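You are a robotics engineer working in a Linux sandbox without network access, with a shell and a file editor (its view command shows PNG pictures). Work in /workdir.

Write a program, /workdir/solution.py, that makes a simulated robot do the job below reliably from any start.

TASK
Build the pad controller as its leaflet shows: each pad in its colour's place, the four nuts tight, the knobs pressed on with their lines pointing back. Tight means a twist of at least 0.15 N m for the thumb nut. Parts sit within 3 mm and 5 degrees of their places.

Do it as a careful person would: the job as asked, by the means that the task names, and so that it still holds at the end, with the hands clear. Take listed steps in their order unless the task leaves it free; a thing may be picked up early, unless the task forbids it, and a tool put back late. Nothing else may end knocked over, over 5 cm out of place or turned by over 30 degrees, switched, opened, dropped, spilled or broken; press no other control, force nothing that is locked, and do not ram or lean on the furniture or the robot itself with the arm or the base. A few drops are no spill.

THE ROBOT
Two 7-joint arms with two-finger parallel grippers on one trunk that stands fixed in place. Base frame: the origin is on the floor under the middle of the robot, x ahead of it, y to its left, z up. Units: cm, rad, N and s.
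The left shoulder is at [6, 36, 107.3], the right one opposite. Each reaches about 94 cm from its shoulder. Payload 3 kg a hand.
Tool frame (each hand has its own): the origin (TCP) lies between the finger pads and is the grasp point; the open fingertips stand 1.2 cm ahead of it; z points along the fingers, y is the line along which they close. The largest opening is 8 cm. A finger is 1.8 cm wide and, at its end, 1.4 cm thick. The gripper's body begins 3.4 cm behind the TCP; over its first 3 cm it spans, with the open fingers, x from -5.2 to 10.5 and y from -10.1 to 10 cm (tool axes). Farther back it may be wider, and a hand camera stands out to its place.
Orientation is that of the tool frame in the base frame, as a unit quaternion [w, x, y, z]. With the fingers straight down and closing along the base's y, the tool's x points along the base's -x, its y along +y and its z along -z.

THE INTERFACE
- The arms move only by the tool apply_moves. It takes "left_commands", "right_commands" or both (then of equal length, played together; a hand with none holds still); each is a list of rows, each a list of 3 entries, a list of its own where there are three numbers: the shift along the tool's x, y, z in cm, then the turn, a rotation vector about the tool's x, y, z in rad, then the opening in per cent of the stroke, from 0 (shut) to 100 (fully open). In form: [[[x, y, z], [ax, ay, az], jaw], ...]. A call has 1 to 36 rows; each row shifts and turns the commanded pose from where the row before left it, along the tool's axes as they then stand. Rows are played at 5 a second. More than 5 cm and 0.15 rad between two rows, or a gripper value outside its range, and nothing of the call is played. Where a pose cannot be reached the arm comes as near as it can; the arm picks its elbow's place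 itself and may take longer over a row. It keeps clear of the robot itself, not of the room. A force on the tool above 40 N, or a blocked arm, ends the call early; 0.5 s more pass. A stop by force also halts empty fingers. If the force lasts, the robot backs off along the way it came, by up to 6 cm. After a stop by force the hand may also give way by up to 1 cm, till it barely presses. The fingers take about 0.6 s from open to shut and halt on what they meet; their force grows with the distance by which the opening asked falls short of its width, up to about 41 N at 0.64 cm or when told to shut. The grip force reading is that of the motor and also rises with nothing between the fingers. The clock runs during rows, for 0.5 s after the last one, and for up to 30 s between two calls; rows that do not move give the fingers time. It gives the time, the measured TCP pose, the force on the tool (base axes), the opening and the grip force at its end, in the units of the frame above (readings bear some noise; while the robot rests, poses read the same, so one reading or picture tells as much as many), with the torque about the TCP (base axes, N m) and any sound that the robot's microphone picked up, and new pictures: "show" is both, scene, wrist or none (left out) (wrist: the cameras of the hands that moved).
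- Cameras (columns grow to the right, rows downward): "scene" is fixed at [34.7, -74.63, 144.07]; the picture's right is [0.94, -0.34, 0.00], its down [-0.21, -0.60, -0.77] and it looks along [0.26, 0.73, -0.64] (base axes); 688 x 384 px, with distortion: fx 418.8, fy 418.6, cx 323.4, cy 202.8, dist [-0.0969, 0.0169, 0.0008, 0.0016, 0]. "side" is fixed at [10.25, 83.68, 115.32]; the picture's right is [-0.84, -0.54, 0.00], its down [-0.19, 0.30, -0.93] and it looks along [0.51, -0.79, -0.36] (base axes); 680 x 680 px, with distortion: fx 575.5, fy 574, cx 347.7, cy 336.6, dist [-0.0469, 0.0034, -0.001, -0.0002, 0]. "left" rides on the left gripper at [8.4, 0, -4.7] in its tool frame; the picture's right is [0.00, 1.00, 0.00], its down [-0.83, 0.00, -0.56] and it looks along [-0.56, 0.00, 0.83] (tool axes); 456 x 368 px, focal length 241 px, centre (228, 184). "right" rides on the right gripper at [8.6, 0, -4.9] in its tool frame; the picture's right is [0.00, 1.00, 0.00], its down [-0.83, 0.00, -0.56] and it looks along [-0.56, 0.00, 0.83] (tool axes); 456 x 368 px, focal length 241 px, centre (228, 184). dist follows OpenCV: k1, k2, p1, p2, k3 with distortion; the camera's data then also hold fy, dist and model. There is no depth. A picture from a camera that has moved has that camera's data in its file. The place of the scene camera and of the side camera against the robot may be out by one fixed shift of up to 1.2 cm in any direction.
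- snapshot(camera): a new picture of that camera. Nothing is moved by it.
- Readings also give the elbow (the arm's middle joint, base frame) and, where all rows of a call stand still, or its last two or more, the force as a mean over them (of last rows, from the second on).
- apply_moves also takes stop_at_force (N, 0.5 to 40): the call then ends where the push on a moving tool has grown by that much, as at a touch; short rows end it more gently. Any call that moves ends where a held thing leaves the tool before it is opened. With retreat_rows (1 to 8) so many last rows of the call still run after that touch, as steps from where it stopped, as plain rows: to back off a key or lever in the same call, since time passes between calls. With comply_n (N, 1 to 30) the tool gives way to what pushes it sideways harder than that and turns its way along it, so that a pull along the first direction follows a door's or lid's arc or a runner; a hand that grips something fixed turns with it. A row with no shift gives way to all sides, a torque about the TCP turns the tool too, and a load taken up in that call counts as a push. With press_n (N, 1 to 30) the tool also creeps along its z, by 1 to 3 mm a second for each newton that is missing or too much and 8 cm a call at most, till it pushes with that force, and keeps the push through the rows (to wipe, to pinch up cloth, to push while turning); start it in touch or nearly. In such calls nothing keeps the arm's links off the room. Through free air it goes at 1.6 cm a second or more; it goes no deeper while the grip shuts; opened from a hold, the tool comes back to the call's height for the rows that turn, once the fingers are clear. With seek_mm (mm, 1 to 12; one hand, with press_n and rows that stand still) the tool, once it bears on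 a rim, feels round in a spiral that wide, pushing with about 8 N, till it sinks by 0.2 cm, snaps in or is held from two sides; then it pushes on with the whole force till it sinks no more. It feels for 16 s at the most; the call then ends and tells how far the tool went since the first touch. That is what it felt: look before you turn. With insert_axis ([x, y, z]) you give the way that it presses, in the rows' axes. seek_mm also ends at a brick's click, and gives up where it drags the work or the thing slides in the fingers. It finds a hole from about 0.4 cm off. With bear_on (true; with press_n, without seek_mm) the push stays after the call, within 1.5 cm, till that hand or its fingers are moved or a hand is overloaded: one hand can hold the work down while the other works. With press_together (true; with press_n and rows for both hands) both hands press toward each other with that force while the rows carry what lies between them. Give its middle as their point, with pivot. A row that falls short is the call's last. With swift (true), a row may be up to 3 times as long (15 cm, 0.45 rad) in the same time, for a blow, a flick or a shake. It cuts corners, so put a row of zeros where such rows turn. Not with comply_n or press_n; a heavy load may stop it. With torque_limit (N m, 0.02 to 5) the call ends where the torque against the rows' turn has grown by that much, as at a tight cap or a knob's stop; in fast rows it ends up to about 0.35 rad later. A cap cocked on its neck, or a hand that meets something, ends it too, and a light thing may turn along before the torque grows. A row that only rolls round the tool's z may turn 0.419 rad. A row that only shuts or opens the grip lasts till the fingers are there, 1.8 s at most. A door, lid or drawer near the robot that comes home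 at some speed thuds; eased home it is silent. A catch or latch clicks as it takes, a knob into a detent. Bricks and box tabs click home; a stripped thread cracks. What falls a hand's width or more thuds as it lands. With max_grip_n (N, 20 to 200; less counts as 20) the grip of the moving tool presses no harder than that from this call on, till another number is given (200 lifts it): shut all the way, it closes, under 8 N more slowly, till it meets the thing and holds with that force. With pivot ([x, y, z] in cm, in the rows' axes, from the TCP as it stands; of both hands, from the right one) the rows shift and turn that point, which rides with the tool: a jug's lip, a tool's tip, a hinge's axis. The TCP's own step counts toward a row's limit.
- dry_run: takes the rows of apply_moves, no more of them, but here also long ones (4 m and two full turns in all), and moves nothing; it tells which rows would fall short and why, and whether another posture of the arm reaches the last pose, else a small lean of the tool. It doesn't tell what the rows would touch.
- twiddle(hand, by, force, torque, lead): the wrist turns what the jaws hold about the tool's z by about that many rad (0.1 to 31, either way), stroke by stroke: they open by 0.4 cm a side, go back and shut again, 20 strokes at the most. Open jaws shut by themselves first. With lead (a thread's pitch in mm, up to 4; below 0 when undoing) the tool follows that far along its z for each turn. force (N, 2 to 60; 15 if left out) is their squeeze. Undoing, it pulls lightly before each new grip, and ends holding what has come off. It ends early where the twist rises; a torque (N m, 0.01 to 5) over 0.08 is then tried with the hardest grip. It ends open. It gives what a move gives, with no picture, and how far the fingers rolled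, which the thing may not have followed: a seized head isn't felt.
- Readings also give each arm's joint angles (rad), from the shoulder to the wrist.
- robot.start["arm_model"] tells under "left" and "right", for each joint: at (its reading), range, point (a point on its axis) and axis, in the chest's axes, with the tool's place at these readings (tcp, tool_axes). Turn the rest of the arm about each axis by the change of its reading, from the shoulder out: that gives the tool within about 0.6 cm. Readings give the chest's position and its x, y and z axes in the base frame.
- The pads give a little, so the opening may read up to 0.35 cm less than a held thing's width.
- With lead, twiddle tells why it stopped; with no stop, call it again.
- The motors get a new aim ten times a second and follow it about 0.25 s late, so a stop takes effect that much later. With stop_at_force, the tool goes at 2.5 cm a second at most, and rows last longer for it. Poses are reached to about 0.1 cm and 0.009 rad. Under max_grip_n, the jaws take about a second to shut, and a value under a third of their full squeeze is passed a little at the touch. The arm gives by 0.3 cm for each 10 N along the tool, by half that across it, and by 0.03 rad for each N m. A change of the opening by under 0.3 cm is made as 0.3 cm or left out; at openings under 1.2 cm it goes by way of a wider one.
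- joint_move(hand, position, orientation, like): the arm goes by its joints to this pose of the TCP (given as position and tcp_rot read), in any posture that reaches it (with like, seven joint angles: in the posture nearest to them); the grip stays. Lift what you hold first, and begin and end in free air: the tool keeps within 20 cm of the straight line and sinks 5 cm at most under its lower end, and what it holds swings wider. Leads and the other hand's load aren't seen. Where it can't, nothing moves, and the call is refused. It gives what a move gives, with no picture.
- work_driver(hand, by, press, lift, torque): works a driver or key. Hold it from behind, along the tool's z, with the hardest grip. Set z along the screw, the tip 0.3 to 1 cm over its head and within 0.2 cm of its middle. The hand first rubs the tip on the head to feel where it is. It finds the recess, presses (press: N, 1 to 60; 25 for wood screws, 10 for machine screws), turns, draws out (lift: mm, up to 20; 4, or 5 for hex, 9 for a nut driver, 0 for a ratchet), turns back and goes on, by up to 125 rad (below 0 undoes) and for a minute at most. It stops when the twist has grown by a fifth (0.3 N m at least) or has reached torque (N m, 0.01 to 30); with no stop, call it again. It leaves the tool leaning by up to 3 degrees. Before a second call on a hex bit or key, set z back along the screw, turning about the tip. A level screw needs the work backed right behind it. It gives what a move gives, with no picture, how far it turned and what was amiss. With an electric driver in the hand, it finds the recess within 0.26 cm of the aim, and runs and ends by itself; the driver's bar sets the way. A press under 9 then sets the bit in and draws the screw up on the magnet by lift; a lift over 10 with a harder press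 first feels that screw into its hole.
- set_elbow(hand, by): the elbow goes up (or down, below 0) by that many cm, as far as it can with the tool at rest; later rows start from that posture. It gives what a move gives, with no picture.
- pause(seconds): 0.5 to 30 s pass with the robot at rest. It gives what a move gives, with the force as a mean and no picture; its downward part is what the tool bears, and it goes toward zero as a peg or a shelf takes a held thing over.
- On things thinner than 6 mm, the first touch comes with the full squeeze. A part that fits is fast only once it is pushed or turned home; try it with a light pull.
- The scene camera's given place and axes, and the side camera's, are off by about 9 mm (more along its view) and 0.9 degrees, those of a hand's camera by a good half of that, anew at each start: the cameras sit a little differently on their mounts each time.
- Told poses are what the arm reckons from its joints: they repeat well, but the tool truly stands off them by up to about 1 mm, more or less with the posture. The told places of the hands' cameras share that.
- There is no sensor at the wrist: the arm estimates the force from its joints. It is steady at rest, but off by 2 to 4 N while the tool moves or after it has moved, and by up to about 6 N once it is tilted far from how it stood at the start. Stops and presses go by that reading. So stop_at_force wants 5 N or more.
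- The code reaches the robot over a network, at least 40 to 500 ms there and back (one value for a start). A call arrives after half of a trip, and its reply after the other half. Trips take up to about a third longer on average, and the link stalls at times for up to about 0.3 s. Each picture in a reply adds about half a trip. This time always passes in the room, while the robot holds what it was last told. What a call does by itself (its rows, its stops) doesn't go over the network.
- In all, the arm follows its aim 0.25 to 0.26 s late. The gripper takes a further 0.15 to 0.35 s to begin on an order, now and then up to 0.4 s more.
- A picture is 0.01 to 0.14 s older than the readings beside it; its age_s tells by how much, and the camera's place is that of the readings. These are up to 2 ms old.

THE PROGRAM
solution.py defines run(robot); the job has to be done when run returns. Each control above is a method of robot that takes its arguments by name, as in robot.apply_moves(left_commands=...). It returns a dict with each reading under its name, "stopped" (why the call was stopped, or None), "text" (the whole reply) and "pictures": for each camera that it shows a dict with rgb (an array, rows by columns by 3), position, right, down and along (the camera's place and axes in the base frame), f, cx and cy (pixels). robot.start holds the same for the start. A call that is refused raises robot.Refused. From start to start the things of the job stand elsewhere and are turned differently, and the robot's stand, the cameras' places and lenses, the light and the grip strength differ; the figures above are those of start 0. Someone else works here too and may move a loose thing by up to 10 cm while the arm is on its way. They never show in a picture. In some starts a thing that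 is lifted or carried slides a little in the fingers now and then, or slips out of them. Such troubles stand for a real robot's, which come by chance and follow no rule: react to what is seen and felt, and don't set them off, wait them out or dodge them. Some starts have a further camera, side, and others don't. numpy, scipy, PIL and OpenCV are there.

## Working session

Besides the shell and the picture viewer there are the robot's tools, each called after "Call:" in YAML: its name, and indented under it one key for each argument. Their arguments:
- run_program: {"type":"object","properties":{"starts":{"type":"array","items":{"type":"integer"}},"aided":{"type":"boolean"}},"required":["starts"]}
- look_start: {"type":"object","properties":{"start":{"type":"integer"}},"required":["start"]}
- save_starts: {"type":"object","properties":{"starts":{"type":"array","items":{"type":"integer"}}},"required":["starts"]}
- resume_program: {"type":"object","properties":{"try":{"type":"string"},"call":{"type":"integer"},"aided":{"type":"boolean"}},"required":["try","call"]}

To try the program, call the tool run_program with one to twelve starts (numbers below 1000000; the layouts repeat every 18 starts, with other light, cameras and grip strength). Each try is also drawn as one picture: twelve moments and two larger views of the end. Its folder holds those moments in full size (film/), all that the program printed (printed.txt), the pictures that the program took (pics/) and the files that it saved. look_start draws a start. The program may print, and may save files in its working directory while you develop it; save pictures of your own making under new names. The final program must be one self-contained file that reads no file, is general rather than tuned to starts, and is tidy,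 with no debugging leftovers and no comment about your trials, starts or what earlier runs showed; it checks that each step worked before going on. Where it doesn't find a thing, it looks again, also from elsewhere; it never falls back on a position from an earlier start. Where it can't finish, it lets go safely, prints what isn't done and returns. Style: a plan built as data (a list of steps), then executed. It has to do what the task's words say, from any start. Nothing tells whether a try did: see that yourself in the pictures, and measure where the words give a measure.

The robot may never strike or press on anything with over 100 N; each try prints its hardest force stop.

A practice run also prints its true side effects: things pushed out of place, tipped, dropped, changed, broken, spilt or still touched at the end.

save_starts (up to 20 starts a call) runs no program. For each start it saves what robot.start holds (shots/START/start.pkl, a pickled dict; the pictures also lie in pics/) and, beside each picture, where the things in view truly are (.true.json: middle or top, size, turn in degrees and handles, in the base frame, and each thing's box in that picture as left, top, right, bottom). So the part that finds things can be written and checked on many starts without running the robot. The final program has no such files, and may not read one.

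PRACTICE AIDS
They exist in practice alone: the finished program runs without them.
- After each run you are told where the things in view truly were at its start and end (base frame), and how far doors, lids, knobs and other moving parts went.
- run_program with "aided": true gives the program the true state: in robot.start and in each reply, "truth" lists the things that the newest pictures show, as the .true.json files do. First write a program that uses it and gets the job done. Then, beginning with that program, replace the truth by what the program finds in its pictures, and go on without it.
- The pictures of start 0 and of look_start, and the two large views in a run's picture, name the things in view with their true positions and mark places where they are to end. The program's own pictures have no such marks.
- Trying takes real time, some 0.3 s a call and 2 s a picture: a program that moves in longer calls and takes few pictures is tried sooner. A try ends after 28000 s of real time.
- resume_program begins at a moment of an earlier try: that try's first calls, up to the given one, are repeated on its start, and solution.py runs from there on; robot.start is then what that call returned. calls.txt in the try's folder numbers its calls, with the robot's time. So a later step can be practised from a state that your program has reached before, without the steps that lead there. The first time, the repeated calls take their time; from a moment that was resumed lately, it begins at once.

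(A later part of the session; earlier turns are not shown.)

```bash
cd /workdir; cat exlib.py; cat ex17.py; cat dev.py; cat nuts.py; python nuts.py 033; ls runs | tail -30
```

```text
# ---- debugging
import pickle,sys,traceback,time
np.set_printoptions(suppress=True,precision=3,linewidth=200)
LOG=open('log.txt','w');CALL=[0];PICS={};STATE={}
def log(*a): print(f'{CALL[0]:4d}',*a,file=LOG,flush=True)
def ps(T): return f'[{T[0,3]:.3f} {T[1,3]:.3f} {T[2,3]:.3f} y{yaw_of(T):.3f} t{T[0,2]:.3f} {T[1,2]:.3f}]'
class Spy:
    def __init__(s,r): s.r=r;s.start=r.start;s.Refused=r.Refused
    def __getattr__(s,n):
        def f(**k):
            CALL[0]+=1;r=getattr(s.r,n)(**k);STATE['reply']=r
            if r.get('truth'): STATE['truth']=r['truth']
            if r.get('stopped') or r.get('sound'): log('  STOP',n,r.get('stopped'),r.get('sound'))
            for l in r['text'].split('\n'):
                if not any(l.startswith(w) for w in ('time_s','left_','right_','chest','left joints','right joints','truth','stopped','stops so')) and n!='twiddle' and l.strip(): log('  TEXT',l[:220])
            if n=='twiddle': log('  twiddle',r['text'][r['text'].find('fingers rolled'):].replace('\n','; ')[:200],r[k['hand']+'_position'],r[k['hand']+'_joint angles'][6],r[k['hand']+'_torque'])
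            return r
        return f
_picture=Hand.picture
def picture(h):
    p=_picture(h);tag=sys._getframe(1).f_code.co_name+'<'+sys._getframe(2).f_code.co_name
    PICS[CALL[0]]=dict(hand=h.name,tool=p.tool,opening=p.opening,error=h.lens.error.copy(),gains=h.lens.gains.copy(),tag=tag,load=h.load and tuple(h.load),truth=h.reply.get('truth'))
    p.call=CALL[0];log('  pic',h.name,tag,ps(p.tool));return p
Hand.picture=picture
_fit=fit
def fit(shape,pose,pictures,*a,**k):
    f=_fit(shape,pose,pictures,*a,**k);fr=sys._getframe(1)
    while fr.f_code.co_name.startswith('<') or fr.f_code.co_name=='fit_part': fr=fr.f_back
    if fr.f_code.co_name not in('sightings','pick','examine','fit_any_way','check_in_hand'): log('  fit',fr.f_code.co_name,'' if callable(shape) else len(shape),ps(f.pose),'d',(f.pose-pose)[:3,3],f'{wrap(yaw_of(f.pose)-yaw_of(pose)):.3f} share {f.share:.2f} {f.count}')
    return f
_play=Hand.play
def play(h,*a,**k):
    try: return _play(h,*a,**k)
    finally:
        n=sys._getframe(1).f_code.co_name
        if n!='picture':
            if n=='go': n=sys._getframe(2).f_code.co_name
            m=-h.miss(a[-1]);log('    mv',h.name[0],n,h.pose[:3,3].round(2),'e',m[:3].round(2),m[3:].round(3),'F',h.force,'w',h.width,'g',h.reply[h.name+'_gripper_force'],'q',' '.join(f'{q:.1f}' for q in h.joints))
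Hand.play=play
def trace(cls,name):
    f=getattr(cls,name)
    def g(self,*a,**k):
        sh=lambda x: x.name if isinstance(x,Hand) else f'{x.name}{ps(x.pose)}?{x.doubts}' if isinstance(x,Part) else ps(x) if getattr(x,'shape',0)==(4,4) else x
        log('>',name,*map(sh,a));return f(self,*a,**k)
    setattr(cls,name,g)
for n in 'examine pick set_aside measure drag pick_sheet bring_over retrieve locate_sheet put_back fit_on'.split(): trace(Builder,n)
for n in ('wiggle','unwind','press','tug'): trace(Hand,n)
_fpart=fit_part
def fit_part(part,*a,**k):
    f=_fpart(part,*a,**k);n=sys._getframe(1).f_code.co_name
    if n in('pick','sits','examine'): log('  part',n,part.name,ps(f.pose),'d',(f.pose-part.pose)[:3,3],f'{wrap(yaw_of(f.pose)-yaw_of(part.pose)):.3f} share {f.share:.2f} {f.count}',tr(part.name,f.pose))
    return f
def tr(name,pose):
    T=[t for t in STATE.get('truth',[]) if name in t['name'] and 'centre' in t]
    t=min(T,key=lambda t:apart(t['centre'],pose[:3,3]),default=None)
    return '' if t is None else f"true {np.array(t['centre']).round(2)} {t.get('yaw')} tilt {t.get('tilt')} {t.get('foot_top_z')}"
_faw=fit_any_way
def fit_any_way(part,pictures,g):
    f=_faw(part,pictures,g);log('  anyway',part.name,ps(f.pose),f'tilt {tilt_of(f.pose):.2f} share {f.share:.2f} {f.count}',tr(part.name,f.pose));return f
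_off=Builder.inspect
def inspect(b,hand,spot):
    r=_off(b,hand,spot);part=b.scene.mounted[spot];log('  inspect',part.name,f'{r:.3f}',ps(part.pose),f"askew {np.degrees(wrap(yaw_of(part.pose)-yaw_of(b.scene.poses['plate']))):.1f}",tr(part.name,part.pose));return r
Builder.inspect=inspect
_cih=Builder.check_in_hand
def check_in_hand(b,hand,picture):
    o=hand.load;_cih(b,hand,picture);n=hand.load
    log('  inhand',n.name,'unseen' if n is o else '',n.pose[:3,3],'d',(n.pose-o.pose)[:3,3],turn_vector(n.pose[:3,:3]@o.pose[:3,:3].T))
Builder.check_in_hand=check_in_hand
_rec=Builder.recover
def recover(b):
    log('== recover');STATE.setdefault('snap',{})[CALL[0]]=('recover',snapshot(b))
    try: _rec(b)
    except Trouble as t: log('!! in recover',t);raise
class Restored(Trouble): pass
Builder.recover=recover
def step(title,f):
    def g(b,*a):
        if RESTORE: restore(b,RESTORE.pop());raise Restored()
        log('==',title,STATE.get('reply',{}).get('time_s'));STATE.setdefault('snap',{})[CALL[0]]=('',snapshot(b))
        try: return f(b,*a)
        except Trouble as t: log('!!',t);raise
    return g
def snapshot(b):
    s=b.scene;pk=np.packbits;P=lambda p:(p.name,p.pose,p.doubts)
    return dict(poses=dict(s.poses),laid=list(s.laid),mounted={k:P(p) for k,p in s.mounted.items()},loose=[P(p) for p in s.loose],front=s.front,bare=pk(s.bare),low=pk(s.low),safe=None if b.safe is None else pk(b.safe),kept=pk(b.kept_clear),
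      order=b.order,done=set(b.done),trestles=dict(b.trestles),fallen=[P(p) for p in b.fallen],stray=set(b.stray),hands=[(h.lens.error,h.lens.gains,h.rise,h.jaw,h.aim,h.load and tuple(h.load)) for h in b.hands])
def restore(b,d):
    s=b.scene;un=lambda a:np.unpackbits(a)[:s.bare.size].reshape(s.bare.shape)>0
    s.poses,s.laid,s.front=d['poses'],d['laid'],d['front'];s.mounted={k:Part(*v) for k,v in d['mounted'].items()};s.loose=[Part(*v) for v in d['loose']];s.bare=un(d['bare']);s.low=un(d['low']) if 'low' in d else d['ceiling']<=7
    b.safe,b.kept_clear,b.order,b.done,b.trestles,b.stray=un(d['safe']),un(d['kept']),d['order'],d['done'],d['trestles'],d['stray'];b.fallen=[Part(*v) for v in d['fallen']]
    for h,(e,g,rise,jaw,aim,load) in zip(b.hands,d['hands']):
        h.lens.error,h.lens.gains,h.rise,h.jaw,h.aim,h.load=e,g,rise,jaw,aim,load and Load(*load);h.read(h.reply)
RESTORE=[]
PLAN[:]=[Step(t,step(t,f),a) for t,f,a in PLAN]
_run=run
def run(robot):
    t0=time.time()
    try: _run(Spy(robot))
    except SystemExit: pass
    except Exception: log(traceback.format_exc());print(traceback.format_exc()[-600:])
    finally:
        print('calls',CALL[0],'pics',len(PICS),'sim',STATE['reply']['time_s'],'real',round(time.time()-t0),'cpu',round(time.process_time()))
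        pickle.dump(dict(pics=PICS,snap=STATE.get('snap')),open('debug.pk','wb'))
import random
RNG=[None];DROPS=Counter();P_PART=0.3;P_SHEET=0.75
_travel=Worker.travel
def travel(b,hand,goal,alone=True):
    if RNG[0] is None: RNG[0]=random.Random(int(hand.robot.start['pictures']['left']['rgb'].sum()))
    key=len(b.done)
    if hand.load and DROPS[key]<1 and RNG[0].random()<(P_PART if hand.load.name in KINDS else P_SHEET) and apart(hand.aim[:3,3],goal[:3,3])>6:
        b.park(b.other(hand));DROPS[key]+=1
        rows=hand.rows(b.route(hand,goal),2.5);k=RNG[0].randrange(min(len(rows),34))
        rows=rows[:k+2]
        for r in rows[k:]: r[2]=min(100,(hand.width+0.7)/0.08)
        rows.append([[0,0,0],[0,0,0],rows[-1][2]])
        log('DROP',hand.load.name,k,len(rows))
        hand.read(hand.robot.apply_moves(**{hand.name+'_commands':rows[:36]}))
        for r in rows[:36]: hand.aim=nudged(hand.aim,np.r_[r[0],r[1]])
        if hand.reply['stopped']: hand.aim=hand.pose
        hand.set_jaw(0)
    return _travel(b,hand,goal,alone)
Worker.travel=travel
import glob,pickle,json,sys,os
for _f in sorted(glob.glob('/workdir/src/[a-y]_*.py')): exec(compile(open(_f).read(),_f,'exec'))
from tools_m import montage,pk
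np.set_printoptions(suppress=True,precision=3,linewidth=200)
def lens_axes(data): return Rotation.from_matrix(np.stack([data['right'],data['down'],data['along']],axis=1)).as_matrix()
def mkpic(d,lens,opening=8,mount=(8.55,0,-4.8)):
    C=lens_axes(d);R=C@LENS_AXES.T
    return Picture(d,lens,d['position']-R@np.array(mount),opening)
def srgb(p,g=1): return (np.clip(p.light*g,0,1)**(1/2.2)*255).astype(np.uint8)
def overlay(p,items,k=2,g=1,held=(),gamma=np.asarray):
    I=cv2.resize(srgb(p,g),None,fx=k,fy=k,interpolation=cv2.INTER_CUBIC)
    fr=p.free(held)
    cs,_=cv2.findContours(cv2.resize(fr,None,fx=k,fy=k,interpolation=cv2.INTER_NEAREST),cv2.RETR_LIST,cv2.CHAIN_APPROX_NONE);cv2.drawContours(I,cs,-1,(0,255,0),1)
    for shape,pose in items:
        if callable(shape): shape=shape(pose,p)
        f=search_edges(shape,pose,p,gamma(cv2.GaussianBlur(p.light,(0,0),.5)),fr,1.5);uv=edge_pixels(shape,pose,p,p.eye)[0]
        for u,q,s,gd in zip(uv,f.pixels,f.seen,f.good):
            if s: cv2.circle(I,tuple((u*k-.5).round().astype(int).tolist()),1,(255,0,255) if gd and np.linalg.norm(u-q)<.9 else (0,255,255),-1)
    return I
def crop(p,items,P,r=40,k=5,g=1,gamma=np.asarray,held=()):
    I=overlay(p,items,k,g,held,gamma);u=(p.project(np.array(P))*k).astype(int);I=cv2.copyMakeBorder(I,r*k,r*k,r*k,r*k,0)
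    u=np.clip(u,0,np.array(p.raw.shape[1::-1])*k)
    return I[u[1]:u[1]+2*r*k,u[0]:u[0]+2*r*k]
def ps(T): return f'[{T[0,3]:.3f} {T[1,3]:.3f} {T[2,3]:.3f} yaw {yaw_of(T):.4f} tilt {T[0,2]:.4f} {T[1,2]:.4f}]'
def dims(make,x0,pose,pics,freedoms=LEVEL,spans=(3,2,2,1.5,1.5),gamma=np.asarray):
    from scipy.optimize import least_squares
    names=list(x0);x=np.array([x0[n] for n in names],float);n=len(names)
    poses=pose if isinstance(pose,list) else [pose]
    for span in spans:
        sh=make(**dict(zip(names,x)))
        F=[[search_edges(sh,T,p,gamma(cv2.GaussianBlur(p.light,(0,0),.5)),p.free(),span) for p in pics] for T in poses]
        def st(v):
            out=[]
            for i,T in enumerate(poses):
                c=np.zeros(6);c[list(freedoms)]=v[n+i*len(freedoms):n+(i+1)*len(freedoms)];out.append(nudged(T,c))
            return out
        def res(v):
            s=make(**dict(zip(names,v[:n])))
            return np.concatenate([((edge_pixels(s,T,p,p.eye)[0]-f.pixels)*f.normals).sum(1)[f.good] for T,ff in zip(st(v),F) for p,f in zip(pics,ff)]+[(v[:n]-x)*.3,v[n:]*.3])
        s=least_squares(res,np.r_[x,np.zeros(len(freedoms)*len(poses))],loss='cauchy',f_scale=.3,max_nfev=20)
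        x=s.x[:n];poses=st(s.x)
    print(len(s.fun),np.median(abs(s.fun)).round(3),{a:round(float(b),3) for a,b in zip(names,x)})
    for T in poses[:4]: print('   ',ps(T))
    return make(**dict(zip(names,x))),poses
def lp(run,tag,lens=None):
    d=pickle.load(open(glob.glob(f'/workdir/runs/{run:03d}_*/{tag}.pk')[0],'rb'))
    T=d['told'];lens=lens or Lens(d['error'].copy(),np.ones(3))
    return Picture(dict(f=d['f'],cx=d['mid'][0],cy=d['mid'][1],position=T[:3,3],right=T[:3,0],down=T[:3,1],along=T[:3,2],rgb=d['raw']),lens,d['tool'][:3,3],d['opening'])
def sh(run,tags,cols=3,scale=1.4,g=1.5,path='/workdir/tmp/m1.png'):
    montage([srgb(lp(run,t),g)[::-1,::-1] for t in tags.split()],cols,path,scale)
def lq(path,lens=None):
    d=pickle.load(open(path,'rb'));T=d['told'];lens=lens or Lens(d['error'].copy(),np.ones(3))
    return Picture(dict(f=d['f'],cx=d['mid'][0],cy=d['mid'][1],position=T[:3,3],right=T[:3,0],down=T[:3,1],along=T[:3,2],rgb=d['raw']),lens,d['tool'][:3,3],d['opening'])
def data(s):
    d=glob.glob(f'/workdir/runs/0[12][90]_start{s}')[0];P={}
    for h in 'lr':
        lens=Lens(np.zeros(6),np.ones(3))
        for k in 'sc':
            for i in range(4): P[f'{h}{k}{i}']=lq(f'{d}/{h}{k}{i}.pk',lens)
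    return P,pickle.load(open(f'{d}/truth.pk','rb'))
def ortho(p,z,x=(30,105),y=(-72,60),s=6):
    X,Y=np.meshgrid(np.arange(x[1],x[0],-1/s),np.arange(y[1],y[0],-1/s),indexing='ij')
    W=np.stack([X,Y,0*X+z],-1);uv=p.project(W);d=W-p.eye[:3,3]
    return sample(p.light,uv),sample(p.free(),uv)*(-d[...,2]/np.linalg.norm(d,axis=-1))
def mosaic(pics,z=74,**k):
    O=[ortho(p,z,**k) for p in pics];I=np.stack([o[0] for o in O]);b=np.argmax([o[1] for o in O],0)
    return (np.clip(np.take_along_axis(I,b[None,...,None],0)[0]*1.5,0,1)**(1/2.2)*255).astype(np.uint8)
COL=np.array([(255,0,0),(255,255,0),(0,0,255),(160,0,255),(0,160,0),(255,160,0),(110,80,50),(0,160,160),(255,90,0),(255,255,255),(0,0,0)],np.uint8)
def cal(s):
    P,T=data(s);o=pickle.load(open('/workdir/tmp/res.pk','rb'))[s]
    for h in 'lr': P[h+'s0'].lens.error,P[h+'s0'].lens.gains=o[h]
    return P,T,o
from PIL import Image
class Run:
    def __init__(s,name):
        s.dir=sorted(glob.glob(f'/workdir/runs/{name}*'),key=len)[0];d=pickle.load(open(s.dir+'/debug.pk','rb'));s.pics,s.snap=d['pics'],d['snap']
    def pic(s,call):
        m=s.pics[call];fs=sorted(glob.glob(s.dir+'/pics/*_left.png')+glob.glob(s.dir+'/pics/*_right.png'),key=lambda f:int(os.path.basename(f).split('_')[0]))
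        k=len(fs)-len(s.pics)+sorted(s.pics).index(call);told=m['tool']@MOUNT
        def off(i):
            d=json.load(open(fs[i][:-4]+'.json'));return np.linalg.norm(np.array(d['position'])[:2]-told[:2,3])+30*np.linalg.norm(np.array(d['along'])-told[:3,2])>0.7
        f=fs[next(i for i in range(k,-1,-1) if not off(i))][:-4]
        d=json.load(open(f+'.json'));d['rgb']=np.array(Image.open(f+'.png').convert('RGB'))
        p=Picture(d,Lens(m['error'].copy(),m['gains'].copy()),m['tool'][:3,3],m['opening']);p.meta=m;p.call=call
        assert abs(p.tool-m['tool']).max()<2e-3,(p.tool,m['tool'])
        return p
    def scene(s,call):
        k=max(c for c in s.snap if c<=call);d=s.snap[k][1];sc=Scene();un=lambda a:np.unpackbits(a)[:sc.bare.size].reshape(sc.bare.shape)>0
        sc.poses=dict(d['poses']);sc.laid=list(d['laid']);sc.mounted={k:Part(*v) for k,v in d['mounted'].items()};sc.loose=[Part(*v) for v in d['loose']];sc.front=d['front'];sc.bare=un(d['bare']);sc.low=un(d['low']) if 'low' in d else d['ceiling']<=7
        return sc
    def show(s,calls,cols=3,scale=1.2,g=1.5,path='/workdir/tmp/m1.png'):
        montage([srgb(s.pic(c),g)[::-1,::-1] for c in calls],cols,path,scale)

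def pcrop(p,part,r=28,k=5,g=1.5): return crop(p,[(partial(part_shape,part.name),part.pose)],part.place,r,k,g,LOOKS[part.name].tone)
import re,glob,sys
for r in sorted(glob.glob(f'runs/{sys.argv[1]}*')):
    L=open(r+'/log.txt').read().split('\n');out=[];prev=None;n=0;g=0
    for l in L:
        if 'mv' in l and ' stroke ' in l: n+=1
        m=re.search(r'set_jaw .* w 1\.\d+ g ([\d.]+)',l)
        if m: g=float(m[1])
        m=re.search(r'inspect nut ([-\d.]+) .* true \[(.*?)\] ([-\d.]+) tilt \d+ \[([\d.]+)',l)
        if m:
            rise,y,z=float(m[1]),float(m[3]),m[4]
            if rise>0.3: prev=(rise,y,z);n=0
            elif prev: out.append(f'{prev[0]:.2f}>{rise:5.2f} z{prev[2]}>{z} n{n} g{g:.0f} d{(prev[1]-y)%360:3.0f}')
    print(r[-7:],' | '.join(out))
start54 
start55 0.51>-0.01 z77.2>76.7 n12 g26 d 14 | 0.44>-0.01 z77.2>76.7 n10 g26 d 12 | 0.47>-0.01 z77.2>76.7 n11 g26 d 15 | 0.48> 0.00 z77.2>76.7 n11 g26 d 14
start56 
start57 0.46>-0.03 z77.2>76.7 n11 g42 d 32 | 0.46>-0.03 z77.2>76.7 n11 g42 d 30 | 0.47> 0.01 z77.2>76.7 n11 g42 d 32 | 0.47>-0.01 z77.2>76.7 n11 g42 d 31
start58 
start59 0.57> 0.08 z77.2>76.7 n12 g29 d 14 | 0.47>-0.01 z76.7>76.7 n11 g28 d  0 | 0.48>-0.03 z77.2>76.7 n11 g29 d 16 | 0.57> 0.10 z77.2>76.7 n12 g29 d 14
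start60 0.56> 0.05 z77.2>76.7 n12 g36 d 25 | 0.45>-0.01 z77.2>76.7 n11 g35 d 23 | 0.48>-0.03 z77.2>76.7 n11 g35 d 25
start63 
start65 0.57> 0.08 z77.2>76.7 n12 g34 d 19 | 0.47> 0.00 z77.2>76.7 n11 g35 d 20 | 0.48> 0.01 z77.2>76.7 n11 g33 d 23
start68 0.57> 0.07 z77.2>76.7 n12 g32 d 19 | 0.45>-0.01 z77.2>76.7 n11 g32 d 17 | 0.47>-0.00 z77.2>76.7 n11 g32 d 46
start70 0.58> 0.10 z77.2>76.7 n12 g28 d 17 | 0.50> 0.00 z77.2>76.7 n11 g28 d 15 | 0.50>-0.01 z77.2>76.7 n11 g28 d 18 | 0.48> 0.00 z77.2>76.7 n11 g28 d 17
start71 
029_start3
030_start0
030_start1
030_start13
030_start3
031_start3
032_start36
032_start37
032_start38
032_start39
032_start40
032_start41
032_start44
032_start46
032_start47
032_start48
032_start51
032_start53
033_start54
033_start55
033_start56
033_start57
033_start58
033_start59
033_start60
033_start63
033_start65
033_start68
033_start70
033_start71
```

```bash
cd /workdir; grep -h "TEXT" runs/033_*/log.txt | sed 's/^ *[0-9]* *//' | sed 's/[-0-9.]\+/N/g' | sort | uniq -c | sort -rn | head -30; for s in 54 55 56 57 58 59 60 63 65 68 70 71; do echo "--- $s"; cut -c1-110 runs/033_start$s/printed.txt | uniq -c | head -24; done
```

```text
     12 TEXT heard: snap
      6 TEXT heard: thud
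      2 TEXT left hand out of reach, approached as far as the arm can: row N (row N: joint N, N at its end (N is at the shoulder); short by N cm and N rad)
      1 TEXT right hand out of reach, approached as far as the arm can: row N (row N: joint N, N at its end (N is at the shoulder); short by N cm and N rad)
      1 TEXT left hand out of reach, approached as far as the arm can: row N (row N: joint N at its end (N is at the shoulder); short by N cm and N rad)
--- 54
      1 bring the base within reach: the purple has slipped out of the fingers
      2 lay the board on the base: the board has slipped out of the fingers
      1 seat pad 3: the purple has slipped out of the fingers
      1 seat pad 7: the red has slipped out of the fingers
      1 seat pad 8: a blue pad doesn't sit in its pocket
      7 seat pad 8: the fingers didn't close on the blue
      1 Not done: seat pad 8; seat pad 6; lay the face plate over the pads; tighten nut 1; tighten nut 4; tighten nut 
      1 calls 626 pics 164 sim 1299.0 real 979 cpu 59
--- 55
      5 bring the base within reach: the base isn't to be found
      1 lay the board on the base: the base isn't to be found
      1 seat pad 4: the blue has slipped out of the fingers
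      1 lay the face plate over the pads: the plate has slipped out of the fingers
      1 press on knob 2: the knob has slipped out of the fingers
      1 The controller is built.
      1 calls 1250 pics 227 sim 2504.8 real 2374 cpu 89
--- 56
      1 bring the base within reach: the blue has slipped out of the fingers
      1 lay the board on the base: the board has slipped out of the fingers
      1 seat pad 1: the yellow has slipped out of the fingers
      2 seat pad 3: the purple has slipped out of the fingers
      1 seat pad 3: it found no way there; nothing moved
      1 seat pad 3: the purple has slipped out of the fingers
      1 seat pad 3: the fingers didn't close on the purple
      3 seat pad 3: it found no way there; nothing moved
      1 Not done: seat pad 3; seat pad 4; seat pad 5; seat pad 7; seat pad 8; seat pad 6; lay the face plate over the 
      1 calls 960 pics 233 sim 1970.3 real 1432 cpu 94
--- 57
      1 lay the board on the base: the board has slipped out of the fingers
      1 seat pad 4: the blue has slipped out of the fingers
      1 seat pad 7: the red has slipped out of the fingers
      1 lay the face plate over the pads: the plate has slipped out of the fingers
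      1 tighten nut 3: the nut has slipped out of the fingers
      1 press on knob 3: the knob has slipped out of the fingers
      1 The controller is built.
      1 calls 1208 pics 205 sim 2409.3 real 2265 cpu 69
--- 58
      1 lay the board on the base: the board has slipped out of the fingers
      1 seat pad 2: the purple has slipped out of the fingers
      1 seat pad 3: the purple has slipped out of the fingers
      1 seat pad 3: the purple isn't as it was seen
      6 seat pad 3: no purple could be taken up as it is needed
      1 Not done: seat pad 3; seat pad 4; seat pad 5; seat pad 7; seat pad 8; seat pad 6; lay the face plate over the 
      1 calls 2430 pics 541 sim 5334.2 real 3559 cpu 215
--- 59
      1 bring the base within reach: the red has slipped out of the fingers
      1 lay the board on the base: the board has slipped out of the fingers
      1 seat pad 3: the purple has slipped out of the fingers
      1 seat pad 6: the yellow has slipped out of the fingers
      1 seat pad 6: no yellow could be taken up as it is needed
      1 seat pad 6: the yellow has slipped out of the fingers
      2 tighten nut 4: the nut has slipped out of the fingers
      2 tighten nut 2: it found no way there; nothing moved
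      1 tighten nut 2: the nut has slipped out of the fingers
      1 tighten nut 3: the nut has slipped out of the fingers
      1 tighten nut 3: no nut could be taken up as it is needed
      1 press on knob 1: the knob has slipped out of the fingers
      1 press on knob 3: the knob has slipped out of the fingers
      1 The controller is built.
      1 calls 2255 pics 545 sim 5418.7 real 4080 cpu 151
--- 60
      1 lay the board on the base: the board has slipped out of the fingers
      1 seat pad 2: the purple has slipped out of the fingers
      1 seat pad 5: the red has slipped out of the fingers
      1 lay the face plate over the pads: the plate has slipped out of the fingers
      1 tighten nut 1: the nut has slipped out of the fingers
      7 tighten nut 3: no nut could be taken up as it is needed
      1 tighten nut 3: no nut is to be found
      1 Not done: tighten nut 3; press on knob 1; press on knob 2; press on knob 3
      1 calls 4831 pics 1845 sim 9402.7 real 6140 cpu 226
--- 63
      1 lay the board on the base: the board has slipped out of the fingers
      1 seat pad 3: the purple has slipped out of the fingers
      1 seat pad 4: the blue has slipped out of the fingers
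      1 lay the face plate over the pads: the plate has slipped out of the fingers
      1 lay the face plate over the pads: the plate doesn't lie flat on the base
      6 lay the face plate over the pads: the fingers didn't close on the plate
      1 Not done: lay the face plate over the pads; tighten nut 1; tighten nut 4; tighten nut 2; tighten nut 3; press 
      1 calls 669 pics 154 sim 1332.9 real 1100 cpu 76
--- 65
      1 lay the board on the base: the board has slipped out of the fingers
      1 seat pad 1: the yellow isn't as it was seen
      1 seat pad 2: the purple has slipped out of the fingers
      1 seat pad 4: the blue has slipped out of the fingers
      1 seat pad 5: the red has slipped out of the fingers
      1 seat pad 6: the yellow has slipped out of the fingers
      1 lay the face plate over the pads: the plate has slipped out of the fingers
      1 tighten nut 1: the nut has slipped out of the fingers
      1 tighten nut 3: the nut has slipped out of the fingers
      7 tighten nut 3: no nut could be taken up as it is needed
      1 Not done: tighten nut 3; press on knob 1; press on knob 2; press on knob 3
      1 calls 3197 pics 1086 sim 8003.2 real 5141 cpu 183
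--- 68
      1 bring the base within reach: the blue has slipped out of the fingers
      3 lay the board on the base: the board has slipped out of the fingers
      1 seat pad 1: the yellow has slipped out of the fingers
      2 seat pad 2: the purple has slipped out of the fingers
      1 seat pad 3: the purple has slipped out of the fingers
      1 seat pad 5: the red has slipped out of the fingers
      1 seat pad 7: the red has slipped out of the fingers
      1 tighten nut 4: the nut has slipped out of the fingers
      1 tighten nut 3: the nut has slipped out of the fingers
      7 tighten nut 3: it found no way there; nothing moved
      1 Not done: tighten nut 3; press on knob 1; press on knob 2; press on knob 3
      1 calls 1102 pics 223 sim 2176.1 real 1949 cpu 78
--- 70
      1 bring the base within reach: the blue has slipped out of the fingers
      1 lay the board on the base: the board has slipped out of the fingers
      1 seat pad 4: the blue isn't as it was seen
      1 lay the face plate over the pads: the plate has slipped out of the fingers
      1 tighten nut 1: the nut has slipped out of the fingers
      1 press on knob 3: the knob has slipped out of the fingers
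      1 The controller is built.
      1 calls 1097 pics 179 sim 2336.6 real 2287 cpu 61
--- 71
      1 bring the base within reach: the nut has slipped out of the fingers
      1 bring the base within reach: the blue isn't as it was seen
      1 bring the base within reach: the base isn't to be found
      1 lay the board on the base: the board has slipped out of the fingers
      1 seat pad 5: the red has slipped out of the fingers
      1 seat pad 7: the red has slipped out of the fingers
      1 seat pad 7: no red could be taken up as it is needed
      2 seat pad 7: it found no way there; nothing moved
      1 seat pad 7: the red has slipped out of the fingers
      1 seat pad 7: no red could be taken up as it is needed
      2 seat pad 7: the red has slipped out of the fingers
      1 Not done: seat pad 7; seat pad 8; seat pad 6; lay the face plate over the pads; tighten nut 1; tighten nut 4; 
      1 calls 1971 pics 461 sim 4274.6 real 3019 cpu 180
```

```bash
cd /workdir; for s in 56 59 68 71; do echo "--- $s"; grep -n "unwind" runs/033_start$s/log.txt | head -20 | tr '\n' ' '; echo; done; grep -A6 -B3 "> unwind" runs/033_start68/log.txt | cut -c1-230 | head -70
```

```text
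--- 56
590: 430 > unwind 591: 431     mv r unwind [ 45.67 -13.58  80.65] e [ 0.01  0.07 -0.03] [-0.003  0.002  0.003] F [-1.1  0.9 -0.8] w 3.14 g 20.3 q -0.9 1.0 1.3 2.6 -2.0 1.0 -1.3 592: 432     mv r unwind [ 42.56 -15.29  96.05] e [-0.02  0.09  0.05] [-0.003 -0.     0.003] F [-2.3  0.3 -1.8] w 3.14 g 20.5 q -1.3 1.0 1.9 2.7 -1.5 1.1 -1.6 702: 508 > unwind 703: 509     mv r unwind [ 43.69 -15.38  80.74] e [-0.    0.02 -0.02] [-0.     0.001 -0.   ] F [ 1.   0.6 -1.7] w 3.14 g 21.0 q -1.0 0.8 1.2 2.6 -2.1 0.7 -1.5 704: 510     mv r unwind [ 42.75 -15.87  96.01] e [-0.1  -0.01  0.01] [-0.     0.001 -0.   ] F [-1.2  0.5 -1.4] w 3.14 g 20.8 q -1.5 0.8 1.9 2.8 -1.5 0.8 -1.9 829: 609 > unwind 830: 610     mv r unwind [ 44.51 -11.31  80.7 ] e [-0.   -0.05  0.02] [-0.003 -0.     0.001] F [-0.4 -0.9 -1.5] w 3.14 g 21.3 q -0.8 0.8 1.2 2.5 -2.0 0.7 -1.4 831: 611     mv r unwind [ 41.24 -13.41  96.11] e [-0.09 -0.11  0.11] [-0.001 -0.     0.004] F [ 0.4  1.  -2. ] w 3.14 g 20.8 q -1.5 0.8 1.9 2.8 -1.5 0.8 -1.8 872: 641 > unwind 873: 642     mv r unwind [ 43.26 -16.91  80.67] e [-0.01 -0.03 -0.03] [-0.002  0.001  0.   ] F [0.3 1.  0.5] w 3.14 g 20.6 q -1.0 0.7 1.2 2.6 -2.1 0.6 -1.4 874: 643     mv r unwind [ 43.34 -16.77  96.05] e [-0.02  0.06  0.05] [-0.002  0.001  0.   ] F [-1.  -1.1 -0.7] w 3.14 g 20.4 q -1.6 0.7 1.9 2.8 -1.4 0.6 -1.9 915: 678 > unwind 916: 679     mv r unwind [ 47.97 -10.88  93.86] e [ 0.03  0.08 -0.  ] [ 0.003 -0.001  0.   ] F [-0.5 -1.  -1.8] w 8.0 g 0.2 q -1.5 -0.6 2.0 2.0 0.2 1.4 -0.7 917: 680     mv r unwind [ 42.03 -14.43  95.94] e [-0.02  0.04 -0.06] [ 0.004 -0.003  0.001] F [-0.3  0.9  0.6] w 8.0 g 0.0 q -1.2 -0.3 1.8 2.2 0.1 1.4 -0.6 1018: 762 > unwind 1019: 763     mv r unwind [ 46.43 -16.99  80.7 ] e [-0.03  0.05  0.05] [ 0.001  0.001 -0.001] F [-0.5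  0.8 -0.5] w 3.14 g 20.3 q -1.0 0.9 1.2 2.6 -2.0 0.9 -1.3 1020: 764     mv r unwind [ 44.01 -18.21  96.09] e [-0.01 -0.03  0.09] [ 0.001  0.001 -0.001] F [ 0.3  0.3 -0.8] w 3.14 g 20.5 q -1.5 0.8 1.9 2.7 -1.5 0.9 -1.6 1143: 866 > unwind 1144: 867     mv r unwind [ 44.21 -19.78  83.96] e [-0.03 -0.01 -0.  ] [ 0.     0.002 -0.   ] F [ 0.6 -1.1 -0.9] w 8.0 g 0.1 q -1.3 1.4 1.4 2.7 -2.0 1.3 1.5 
--- 59
1203: 918 > unwind 1204: 919     mv r unwind [ 34.95 -52.97 109.03] e [-0.    0.04  0.05] [-0.001 -0.002  0.   ] F [ 0.  -0.9  0.3] w 7.96 g 0.0 q -2.5 1.2 2.3 2.6 -0.8 1.6 0.2 1205: 920     mv r unwind [ 42.16 -57.23  95.97] e [-0.04  0.04 -0.03] [0.001 0.002 0.   ] F [-0.9 -0.1  2. ] w 7.96 g 0.0 q -2.3 1.0 1.8 2.5 -1.0 1.2 0.2 1407:1100 > unwind 1408:1101     mv r unwind [ 74.89 -28.52  93.71] e [-0.03 -0.04 -0.06] [ 0.001 -0.001  0.002] F [-0.5 -1.3 -1.2] w 3.56 g 0.0 q -2.3 -1.1 2.2 1.2 0.3 1.5 -1.2 1409:1102     mv r unwind [ 47.63 -31.49  95.98] e [-0.1  -0.04 -0.02] [ 0.002 -0.003  0.002] F [ 0.7 -0.2  0.8] w 3.56 g 0.1 q -1.3 -0.6 1.5 2.4 0.1 1.1 -1.1 1567:1247 > unwind 1568:1248     mv r unwind [ 59.13 -23.98  80.63] e [-0.02 -0.03  0.02] [0.001 0.004 0.   ] F [ 0.8  1.3 -2.3] w 1.87 g 29.2 q -0.3 0.5 0.5 2.2 -2.6 0.4 -0.6 1569:1249     mv r unwind [ 46.94 -26.67  96.  ] e [0.   0.05 0.  ] [-0.     0.004 -0.002] F [ 0.9  2.4 -1.1] w 1.87 g 29.1 q -0.3 -0.2 0.5 2.6 -2.8 -0.0 -0.2 1572:1250 > unwind 1573:1251     mv r unwind [ 46.96 -26.6   99.98] e [ 0.02  0.12 -0.02] [-0.001  0.004 -0.005] F [ 1.3  2.5 -1.7] w 1.87 g 29.3 q -0.3 -0.3 0.4 2.6 -2.5 -0.1 -0.5 1574:1252     mv r unwind [ 46.89 -26.63  96.01] e [-0.05  0.09  0.01] [-0.002  0.001 -0.003] F [1.7 1.3 0.5] w 1.87 g 29.5 q -0.2 -0.2 0.3 2.6 -2.6 0.0 -0.4 1791:1450 > unwind 1792:1451     mv r unwind [ 34.95 -52.88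 109.06] e [-0.04  0.07  0.06] [-0.002  0.     0.001] F [ 0.6 -0.4 -1.1] w 7.99 g 0.2 q -2.5 1.2 2.3 2.6 -0.8 1.5 0.2 1793:1452     mv r unwind [ 42.1  -57.12  96.  ] e [-0.15  0.07  0.  ] [-0.002  0.002  0.001] F [-0.1  0.7  2.2] w 7.99 g 0.1 q -2.3 1.0 1.8 2.5 -1.0 1.2 0.2 2006:1638 > unwind 2007:1639     mv l unwind [ 35.04  53.02 108.82] e [-0.01  0.04 -0.09] [-0.     0.002  0.002] F [-2.7 -1.   2.3] w 7.96 g 0.1 q 1.9 0.8 -2.6 2.6 0.4 1.3 -0.9 2008:1640     mv l unwind [42.26 57.17 95.96] e [ 0.02 -0.01 -0.04] [-0.     0.004  0.002] F [-3.8 -1.4  2.6] w 7.96 g 0.0 q 1.7 0.3 -2.2 2.6 0.4 0.8 -0.8 2125:1749 > unwind 2126:1750     mv l unwind [ 34.98  52.88 108.94] e [ 0.02 -0.02 -0.05] [0.001 0.    0.002] F [-3.1 -2.1  1.8] w 7.96 g 0.1 q 1.9 0.8 -2.5 2.6 0.5 1.3 -0.9 
--- 68
515: 345 > unwind 516: 346     mv l unwind [67.61  4.22 97.09] e [ 0.03  0.07 -0.01] [0.002 0.    0.002] F [ 1.7 -0.1 -1.9] w 7.96 g 0.0 q 2.6 -1.0 -2.0 1.6 -0.3 1.0 1.7 517: 347     mv l unwind [43.32 16.76 95.93] e [ 0.01  0.05 -0.07] [ 0.002 -0.005  0.001] F [ 1.3  1.2 -1.7] w 7.96 g 0.1 q 1.7 -0.8 -1.4 2.6 -0.3 0.8 1.7 609: 415 > unwind 610: 416     mv r unwind [ 35.17 -52.91 109.14] e [0.1  0.02 0.1 ] [-0.004 -0.001  0.   ] F [-0.8  0.1  0.5] w 8.0 g 0.1 q -2.5 1.2 2.3 2.6 -0.8 1.5 0.2 611: 417     mv r unwind [ 42.32 -57.19  96.13] e [ 0.03 -0.05  0.13] [-0.004  0.003  0.002] F [-0.4  0.5  2.2] w 8.0 g 0.0 q -2.3 1.0 1.8 2.5 -1.0 1.2 0.2 1389:1072 > unwind 1390:1073     mv r unwind [55.23 -5.6  80.66] e [-0.05 -0.03  0.01] [-0.001  0.     0.001] F [-0.1  2.3  2.3] w 1.86 g 32.5 q -0.1 0.6 0.6 2.1 -2.5 0.4 -0.9 1391:1074     mv r unwind [ 41.69 -13.99  95.98] e [-0.05 -0.05 -0.02] [0.001 0.001 0.002] F [-2.7  2.1  1.1] w 1.86 g 31.9 q 0.1 -0.2 0.4 2.6 -2.9 0.0 -0.2 1394:1075 > unwind 1395:1076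     mv r unwind [ 41.69 -13.89 100.04] e [-0.05  0.05  0.04] [ 0.002 -0.001  0.002] F [-1.6  3.1  2.4] w 1.86 g 31.5 q 0.2 -0.3 0.3 2.6 -2.7 -0.1 -0.4 1396:1077     mv r unwind [ 41.6  -13.88  96.04] e [-0.14  0.06  0.04] [ 0.    -0.004  0.002] F [-1.1  2.3  3.1] w 1.86 g 32.0 q 0.4 -0.2 0.1 2.6 -2.7 0.0 -0.4 1399:1078 > unwind 1400:1079     mv r unwind [ 41.69 -13.9  100.02] e [-0.05  0.04  0.02] [0.001 0.001 0.002] F [-0.7  3.1  1. ] w 1.86 g 32.3 q 0.2 -0.3 0.2 2.6 -2.5 -0.1 -0.6 1401:1080     mv r unwind [ 41.7  -13.95  96.04] e [-0.04 -0.01  0.04] [-0.    -0.001  0.001] F [-0.3  2.2  2.9] w 1.86 g 32.2 q 0.4 -0.2 0.1 2.6 -2.7 0.0 -0.5 1404:1081 > unwind 1405:1082     mv r unwind [ 41.69 -13.97 100.02] e [-0.05 -0.03  0.02] [-0.001  0.     0.001] F [0.3 2.8 2.3] w 1.86 g 31.8 q 0.2 -0.3 0.2 2.6 -2.5 -0.1 -0.6 1406:1083     mv r unwind [ 41.7  -13.95  96.11] e [-0.04 -0.01  0.11] [-0.    -0.001  0.001] F [0.1 2.5 2.7] w 1.86 g 31.6 q 0.4 -0.2 0.0 2.6 -2.6 0.0 -0.5 1409:1084 > unwind 1410:1085     mv r unwind [ 41.7  -13.99 100.03] e [-0.04 -0.05  0.03] [0.001 0.001 0.002] F [-0.4  3.4  2.7] w 1.86 g 32.8 q 0.2 -0.3 0.2 2.6 -2.5 -0.1 -0.6 
--- 71
576: 416 > unwind 577: 417     mv r unwind [ 55.13 -30.5   93.99] e [ 0.07 -0.    0.1 ] [-0.002 -0.    -0.003] F [1.3 0.9 0.6] w 4.6 g 0.0 q -0.5 0.0 0.4 2.5 -1.7 -0.0 -1.5 578: 418     mv r unwind [ 47.74 -31.3   96.07] e [0.01 0.02 0.07] [-0.002 -0.    -0.003] F [2.8 0.1 1.6] w 4.6 g 0.0 q -0.6 -0.2 0.4 2.7 -1.7 -0.2 -1.5 1122: 856 > unwind 1123: 857     mv r unwind [ 57.01 -18.98  80.71] e [ 0.   -0.04  0.01] [-0.001 -0.001 -0.   ] F [ 0.6  0.9 -0.7] w 3.16 g 19.2 q -1.1 1.3 1.3 2.3 -2.0 0.9 -2.0 1124: 858     mv r unwind [ 45.85 -22.66  95.99] e [ 0.03  0.02 -0.01] [-0.001 -0.001 -0.   ] F [2.3 0.1 0.5] w 3.16 g 18.8 q -1.6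 1.2 1.8 2.8 -1.6 1.0 -2.1 1249: 957 > unwind 1250: 958     mv r unwind [ 56.21 -13.32  80.73] e [-0.01  0.    0.01] [ 0.     0.001 -0.002] F [2.1 0.3 1. ] w 3.16 g 19.8 q -0.9 1.3 1.3 2.3 -2.0 1.0 -1.8 1251: 959     mv r unwind [ 44.18 -18.73  95.9 ] e [-0.09 -0.01 -0.1 ] [ 0.     0.002 -0.004] F [ 2.4 -0.1  1.6] w 3.16 g 19.0 q -1.5 1.1 1.8 2.8 -1.6 1.1 -1.9 1532:1191 > unwind 1533:1192     mv r unwind [ 56.22 -13.19  80.72] e [ 0.01 -0.05  0.  ] [ 0.    -0.001  0.001] F [0.1 1.2 0.6] w 3.16 g 19.0 q -0.9 1.3 1.3 2.3 -2.0 1.0 -1.8 1534:1193     mv r unwind [ 44.19 -18.68  96.03] e [-0.03 -0.08  0.03] [ 0.    -0.001  0.001] F [0.4 1.  2.7] w 3.16 g 19.2 q -1.5 1.1 1.8 2.8 -1.6 1.1 -2.0 1846:1440 > unwind 1847:1441     mv r unwind [ 55.81 -16.28  80.67] e [ 0.   -0.    0.04] [-0.002  0.001  0.   ] F [ 1.6 -0.8 -0.6] w 3.16 g 18.7 q -1.1 1.4 1.3 2.4 -2.1 1.0 -1.9 1848:1442     mv r unwind [ 45.03 -20.46  96.09] e [-0.01  0.08  0.09] [-0.002  0.001  0.   ] F [ 2.4 -0.2  2.3] w 3.16 g 19.0 q -1.5 1.3 1.8 2.8 -1.7 1.1 -2.0 2329:1827 > unwind 2330:1828     mv r unwind [ 56.17 -14.37  80.64] e [-0.05 -0.03 -0.02] [ 0.001 -0.001 -0.   ] F [1.8 0.7 0.7] w 3.16 g 19.3 q -1.0 1.3 1.3 2.3 -2.0 1.0 -1.9 2331:1829     mv r unwind [ 44.58 -19.36  95.94] e [ 0.02  0.01 -0.06] [ 0.001 -0.001 -0.   ] F [ 2.   1.2 -0.4] w 3.16 g 19.7 q -1.5 1.2 1.8 2.8 -1.6 1.0 -2.0 
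 344     mv l travel [67.58  4.15 93.1 ] e [-0.01 -0.   -0.  ] [0.003 0.    0.002] F [-1.3  0.9 -0.3] w 7.96 g 0.1 q 2.7 -1.0 -2.0 1.6 -0.4 1.0 1.7
 345   pic left look<retrieve [67.590 4.170 93.115 y1.178 t-0.216 -0.519]
 345 > examine left purple[65.983 0.406 75.760 y0.024 t0.000 0.000]?1
 345 > unwind
 346     mv l unwind [67.61  4.22 97.09] e [ 0.03  0.07 -0.01] [0.002 0.    0.002] F [ 1.7 -0.1 -1.9] w 7.96 g 0.0 q 2.6 -1.0 -2.0 1.6 -0.3 1.0 1.7
 347     mv l unwind [43.32 16.76 95.93] e [ 0.01  0.05 -0.07] [ 0.002 -0.005  0.001] F [ 1.3  1.2 -1.7] w 7.96 g 0.1 q 1.7 -0.8 -1.4 2.6 -0.3 0.8 1.7
 349     mv l travel [67.67  4.49 91.53] e [ 0.01  0.02 -0.08] [0.002 0.002 0.   ] F [0.  0.8 0. ] w 7.96 g 0.0 q 0.2 0.7 0.2 1.6 0.6 1.0 1.2
 350   pic left look<examine [67.680 4.460 91.505 y1.179 t-0.216 -0.519]
 352     mv l travel [67.56  0.08 86.45] e [ 0.05 -0.02 -0.05] [0.    0.002 0.007] F [-0.1  1.2  0.4] w 7.96 g 0.0 q 0.1 0.9 0.6 1.5 -0.6 1.0 -2.5
 353   pic left look<examine [67.560 0.070 86.455 y2.969 t-0.002 -0.000]
--
 414 == recover
 414 > retrieve right purple [65.89  -4.294 82.18 ]
 415     mv l travel [ 34.93  52.96 105.02] e [-0.07 -0.04  0.02] [-0.002 -0.002 -0.   ] F [-0.2 -0.7  1. ] w 0.0 g 10.7 q -0.7 -0.7 0.1 2.7 0.1 1.1 -0.6
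 415 > unwind
 416     mv r unwind [ 35.17 -52.91 109.14] e [0.1  0.02 0.1 ] [-0.004 -0.001  0.   ] F [-0.8  0.1  0.5] w 8.0 g 0.1 q -2.5 1.2 2.3 2.6 -0.8 1.5 0.2
 417     mv r unwind [ 42.32 -57.19  96.13] e [ 0.03 -0.05  0.13] [-0.004  0.003  0.002] F [-0.4  0.5  2.2] w 8.0 g 0.0 q -2.3 1.0 1.8 2.5 -1.0 1.2 0.2
 419     mv r travel [64.27 -0.15 93.48] e [0.08 0.08 0.38] [ 0.004 -0.006 -0.004] F [-0.4 -1.3  2. ] w 8.0 g 0.0 q 0.7 0.7 0.0 1.5 -0.6 1.3 -1.0
 420   pic right look<retrieve [64.260 -0.160 93.408 y1.962 t0.220 -0.519]
 420 > examine right purple[65.223 -3.243 75.760 y0.094 t0.000 0.000]?1
 421     mv r travel [63.57  0.85 91.69] e [0.03 0.03 0.08] [ 0.003 -0.005 -0.001] F [-0.8 -0.6  1.1] w 8.0 g 0.1 q 0.7 0.7 0.0 1.5 -0.6 1.2 -1.0
--
1071     mv r set_jaw [55.32 -5.57 75.73] e [ 0.1  -0.    0.06] [-0.002  0.001  0.004] F [-0.7  3.5  2.6] w 1.86 g 32.4 q -0.1 0.8 0.6 2.1 -2.6 0.5 -0.8
1072     mv r pick [55.32 -5.58 76.63] e [ 0.1  -0.01 -0.04] [-0.002  0.001  0.004] F [-1.2  1.5  1.3] w 1.86 g 32.5 q -0.1 0.7 0.6 2.1 -2.6 0.4 -0.8
1072 > set_aside right right
1072 > unwind
1073     mv r unwind [55.23 -5.6  80.66] e [-0.05 -0.03  0.01] [-0.001  0.     0.001] F [-0.1  2.3  2.3] w 1.86 g 32.5 q -0.1 0.6 0.6 2.1 -2.5 0.4 -0.9
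1074     mv r unwind [ 41.69 -13.99  95.98] e [-0.05 -0.05 -0.02] [0.001 0.001 0.002] F [-2.7  2.1  1.1] w 1.86 g 31.9 q 0.1 -0.2 0.4 2.6 -2.9 0.0 -0.2
1075 == recover
1075 > set_aside right right
1075 > unwind
1076     mv r unwind [ 41.69 -13.89 100.04] e [-0.05  0.05  0.04] [ 0.002 -0.001  0.002] F [-1.6  3.1  2.4] w 1.86 g 31.5 q 0.2 -0.3 0.3 2.6 -2.7 -0.1 -0.4
1077     mv r unwind [ 41.6  -13.88  96.04] e [-0.14  0.06  0.04] [ 0.    -0.004  0.002] F [-1.1  2.3  3.1] w 1.86 g 32.0 q 0.4 -0.2 0.1 2.6 -2.7 0.0 -0.4
1078 == recover
1078 > set_aside right right
1078 > unwind
1079     mv r unwind [ 41.69 -13.9  100.02] e [-0.05  0.04  0.02] [0.001 0.001 0.002] F [-0.7  3.1  1. ] w 1.86 g 32.3 q 0.2 -0.3 0.2 2.6 -2.5 -0.1 -0.6
1080     mv r unwind [ 41.7  -13.95  96.04] e [-0.04 -0.01  0.04] [-0.    -0.001  0.001] F [-0.3  2.2  2.9] w 1.86 g 32.2 q 0.4 -0.2 0.1 2.6 -2.7 0.0 -0.5
1081 == recover
1081 > set_aside right right
1081 > unwind
1082     mv r unwind [ 41.69 -13.97 100.02] e [-0.05 -0.03  0.02] [-0.001  0.     0.001] F [0.3 2.8 2.3] w 1.86 g 31.8 q 0.2 -0.3 0.2 2.6 -2.5 -0.1 -0.6
1083     mv r unwind [ 41.7  -13.95  96.11] e [-0.04 -0.01  0.11] [-0.    -0.001  0.001] F [0.1 2.5 2.7] w 1.86 g 31.6 q 0.4 -0.2 0.0 2.6 -2.6 0.0 -0.5
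1084 == recover
1084 > set_aside right right
1084 > unwind
1085     mv r unwind [ 41.7  -13.99 100.03] e [-0.04 -0.05  0.03] [0.001 0.001 0.002] F [-0.4  3.4  2.7] w 1.86 g 32.8 q 0.2 -0.3 0.2 2.6 -2.5 -0.1 -0.6
1086     mv r unwind [ 41.7  -13.89  96.07] e [-0.04  0.05  0.07] [-0.    -0.001  0.001] F [-2.5  2.7  2.6] w 1.86 g 32.0 q 0.4 -0.2 0.0 2.6 -2.6 0.0 -0.5
1087 == recover
1087 > set_aside right right
1087 > unwind
1088     mv r unwind [ 41.65 -13.92 100.12] e [-0.09  0.02  0.12] [ 0.002 -0.001  0.002] F [-1.5  3.2  2.3] w 1.86 g 31.6 q 0.2 -0.3 0.2 2.6 -2.4 -0.1 -0.7
1089     mv r unwind [ 41.61 -13.96  96.06] e [-0.13 -0.02  0.06] [-0.    -0.001  0.001] F [-1.8  3.7  2.7] w 1.86 g 31.6 q 0.5 -0.2 -0.0 2.6 -2.6 0.0 -0.5
1090 == recover
1090 > set_aside right right
1090 > unwind
1091     mv r unwind [ 41.75 -13.96 100.14] e [ 0.01 -0.02  0.14] [ 0.002 -0.001  0.002] F [-0.8  2.7  2.7] w 1.86 g 32.4 q 0.2 -0.3 0.2 2.6 -2.4 -0.1 -0.7
1092     mv r unwind [ 41.71 -13.88  96.08] e [-0.03  0.06  0.08] [-0.    -0.001  0.001] F [-1.6  3.   3.2] w 1.86 g 32.2 q 0.5 -0.2 -0.0 2.6 -2.6 0.0 -0.5
1093 > set_aside right right
1093 > unwind
1094     mv r unwind [ 41.64 -14.02 100.13] e [-0.1  -0.08  0.13] [0.001 0.001 0.002] F [-0.7  2.2  2.2] w 1.86 g 32.0 q 0.2 -0.3 0.1 2.6 -2.4 -0.1 -0.8
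1095     mv r unwind [ 41.62 -13.93  96.15] e [-0.12  0.01  0.15] [-0.    -0.001  0.001] F [-0.8  2.   2.4] w 1.86 g 32.1 q 0.5 -0.2 -0.1 2.6 -2.6 0.0 -0.6
1096 > set_aside right right
1096 > unwind
1097     mv r unwind [ 41.71 -13.94 100.12] e [-0.03 -0.    0.12] [-0.001  0.     0.001] F [0.9 2.  1.5] w 1.86 g 32.2 q 0.3 -0.3 0.1 2.6 -2.4 -0.1 -0.8
1098     mv r unwind [ 41.67 -13.91  96.22] e [-0.07  0.03  0.22] [-0.    -0.001  0.001] F [-0.8  3.3  2.3] w 1.86 g 32.1 q 0.5 -0.2 -0.1 2.6 -2.6 0.0 -0.6
1099 > set_aside right right
1099 > unwind
1100     mv r unwind [ 41.58 -13.98 100.21] e [-0.16 -0.04  0.21] [ 0.002 -0.001  0.002] F [-1.1  1.5  2.5] w 1.86 g 32.3 q 0.3 -0.3 0.1 2.6 -2.3 -0.1 -0.8
1101     mv r unwind [ 41.67 -13.95  96.2 ] e [-0.07 -0.01  0.2 ] [-0.    -0.001  0.001] F [-1.5  2.2  3.2] w 1.86 g 31.5 q 0.6 -0.2 -0.1 2.6 -2.5 0.0 -0.6
```

```bash
cd /workdir; grep -h -B3 "no way there" runs/033_start{56,59,71}/log.txt | cut -c1-230 | head -70; grep -n "joint_move" runs/033_start68/calls.txt | head -5 | cut -c1-400; grep -h "Refused\|refus" runs/033_start68/calls.txt | head
```

```text
348:348 726.8 s joint_move
418:418 879.5 s joint_move
```

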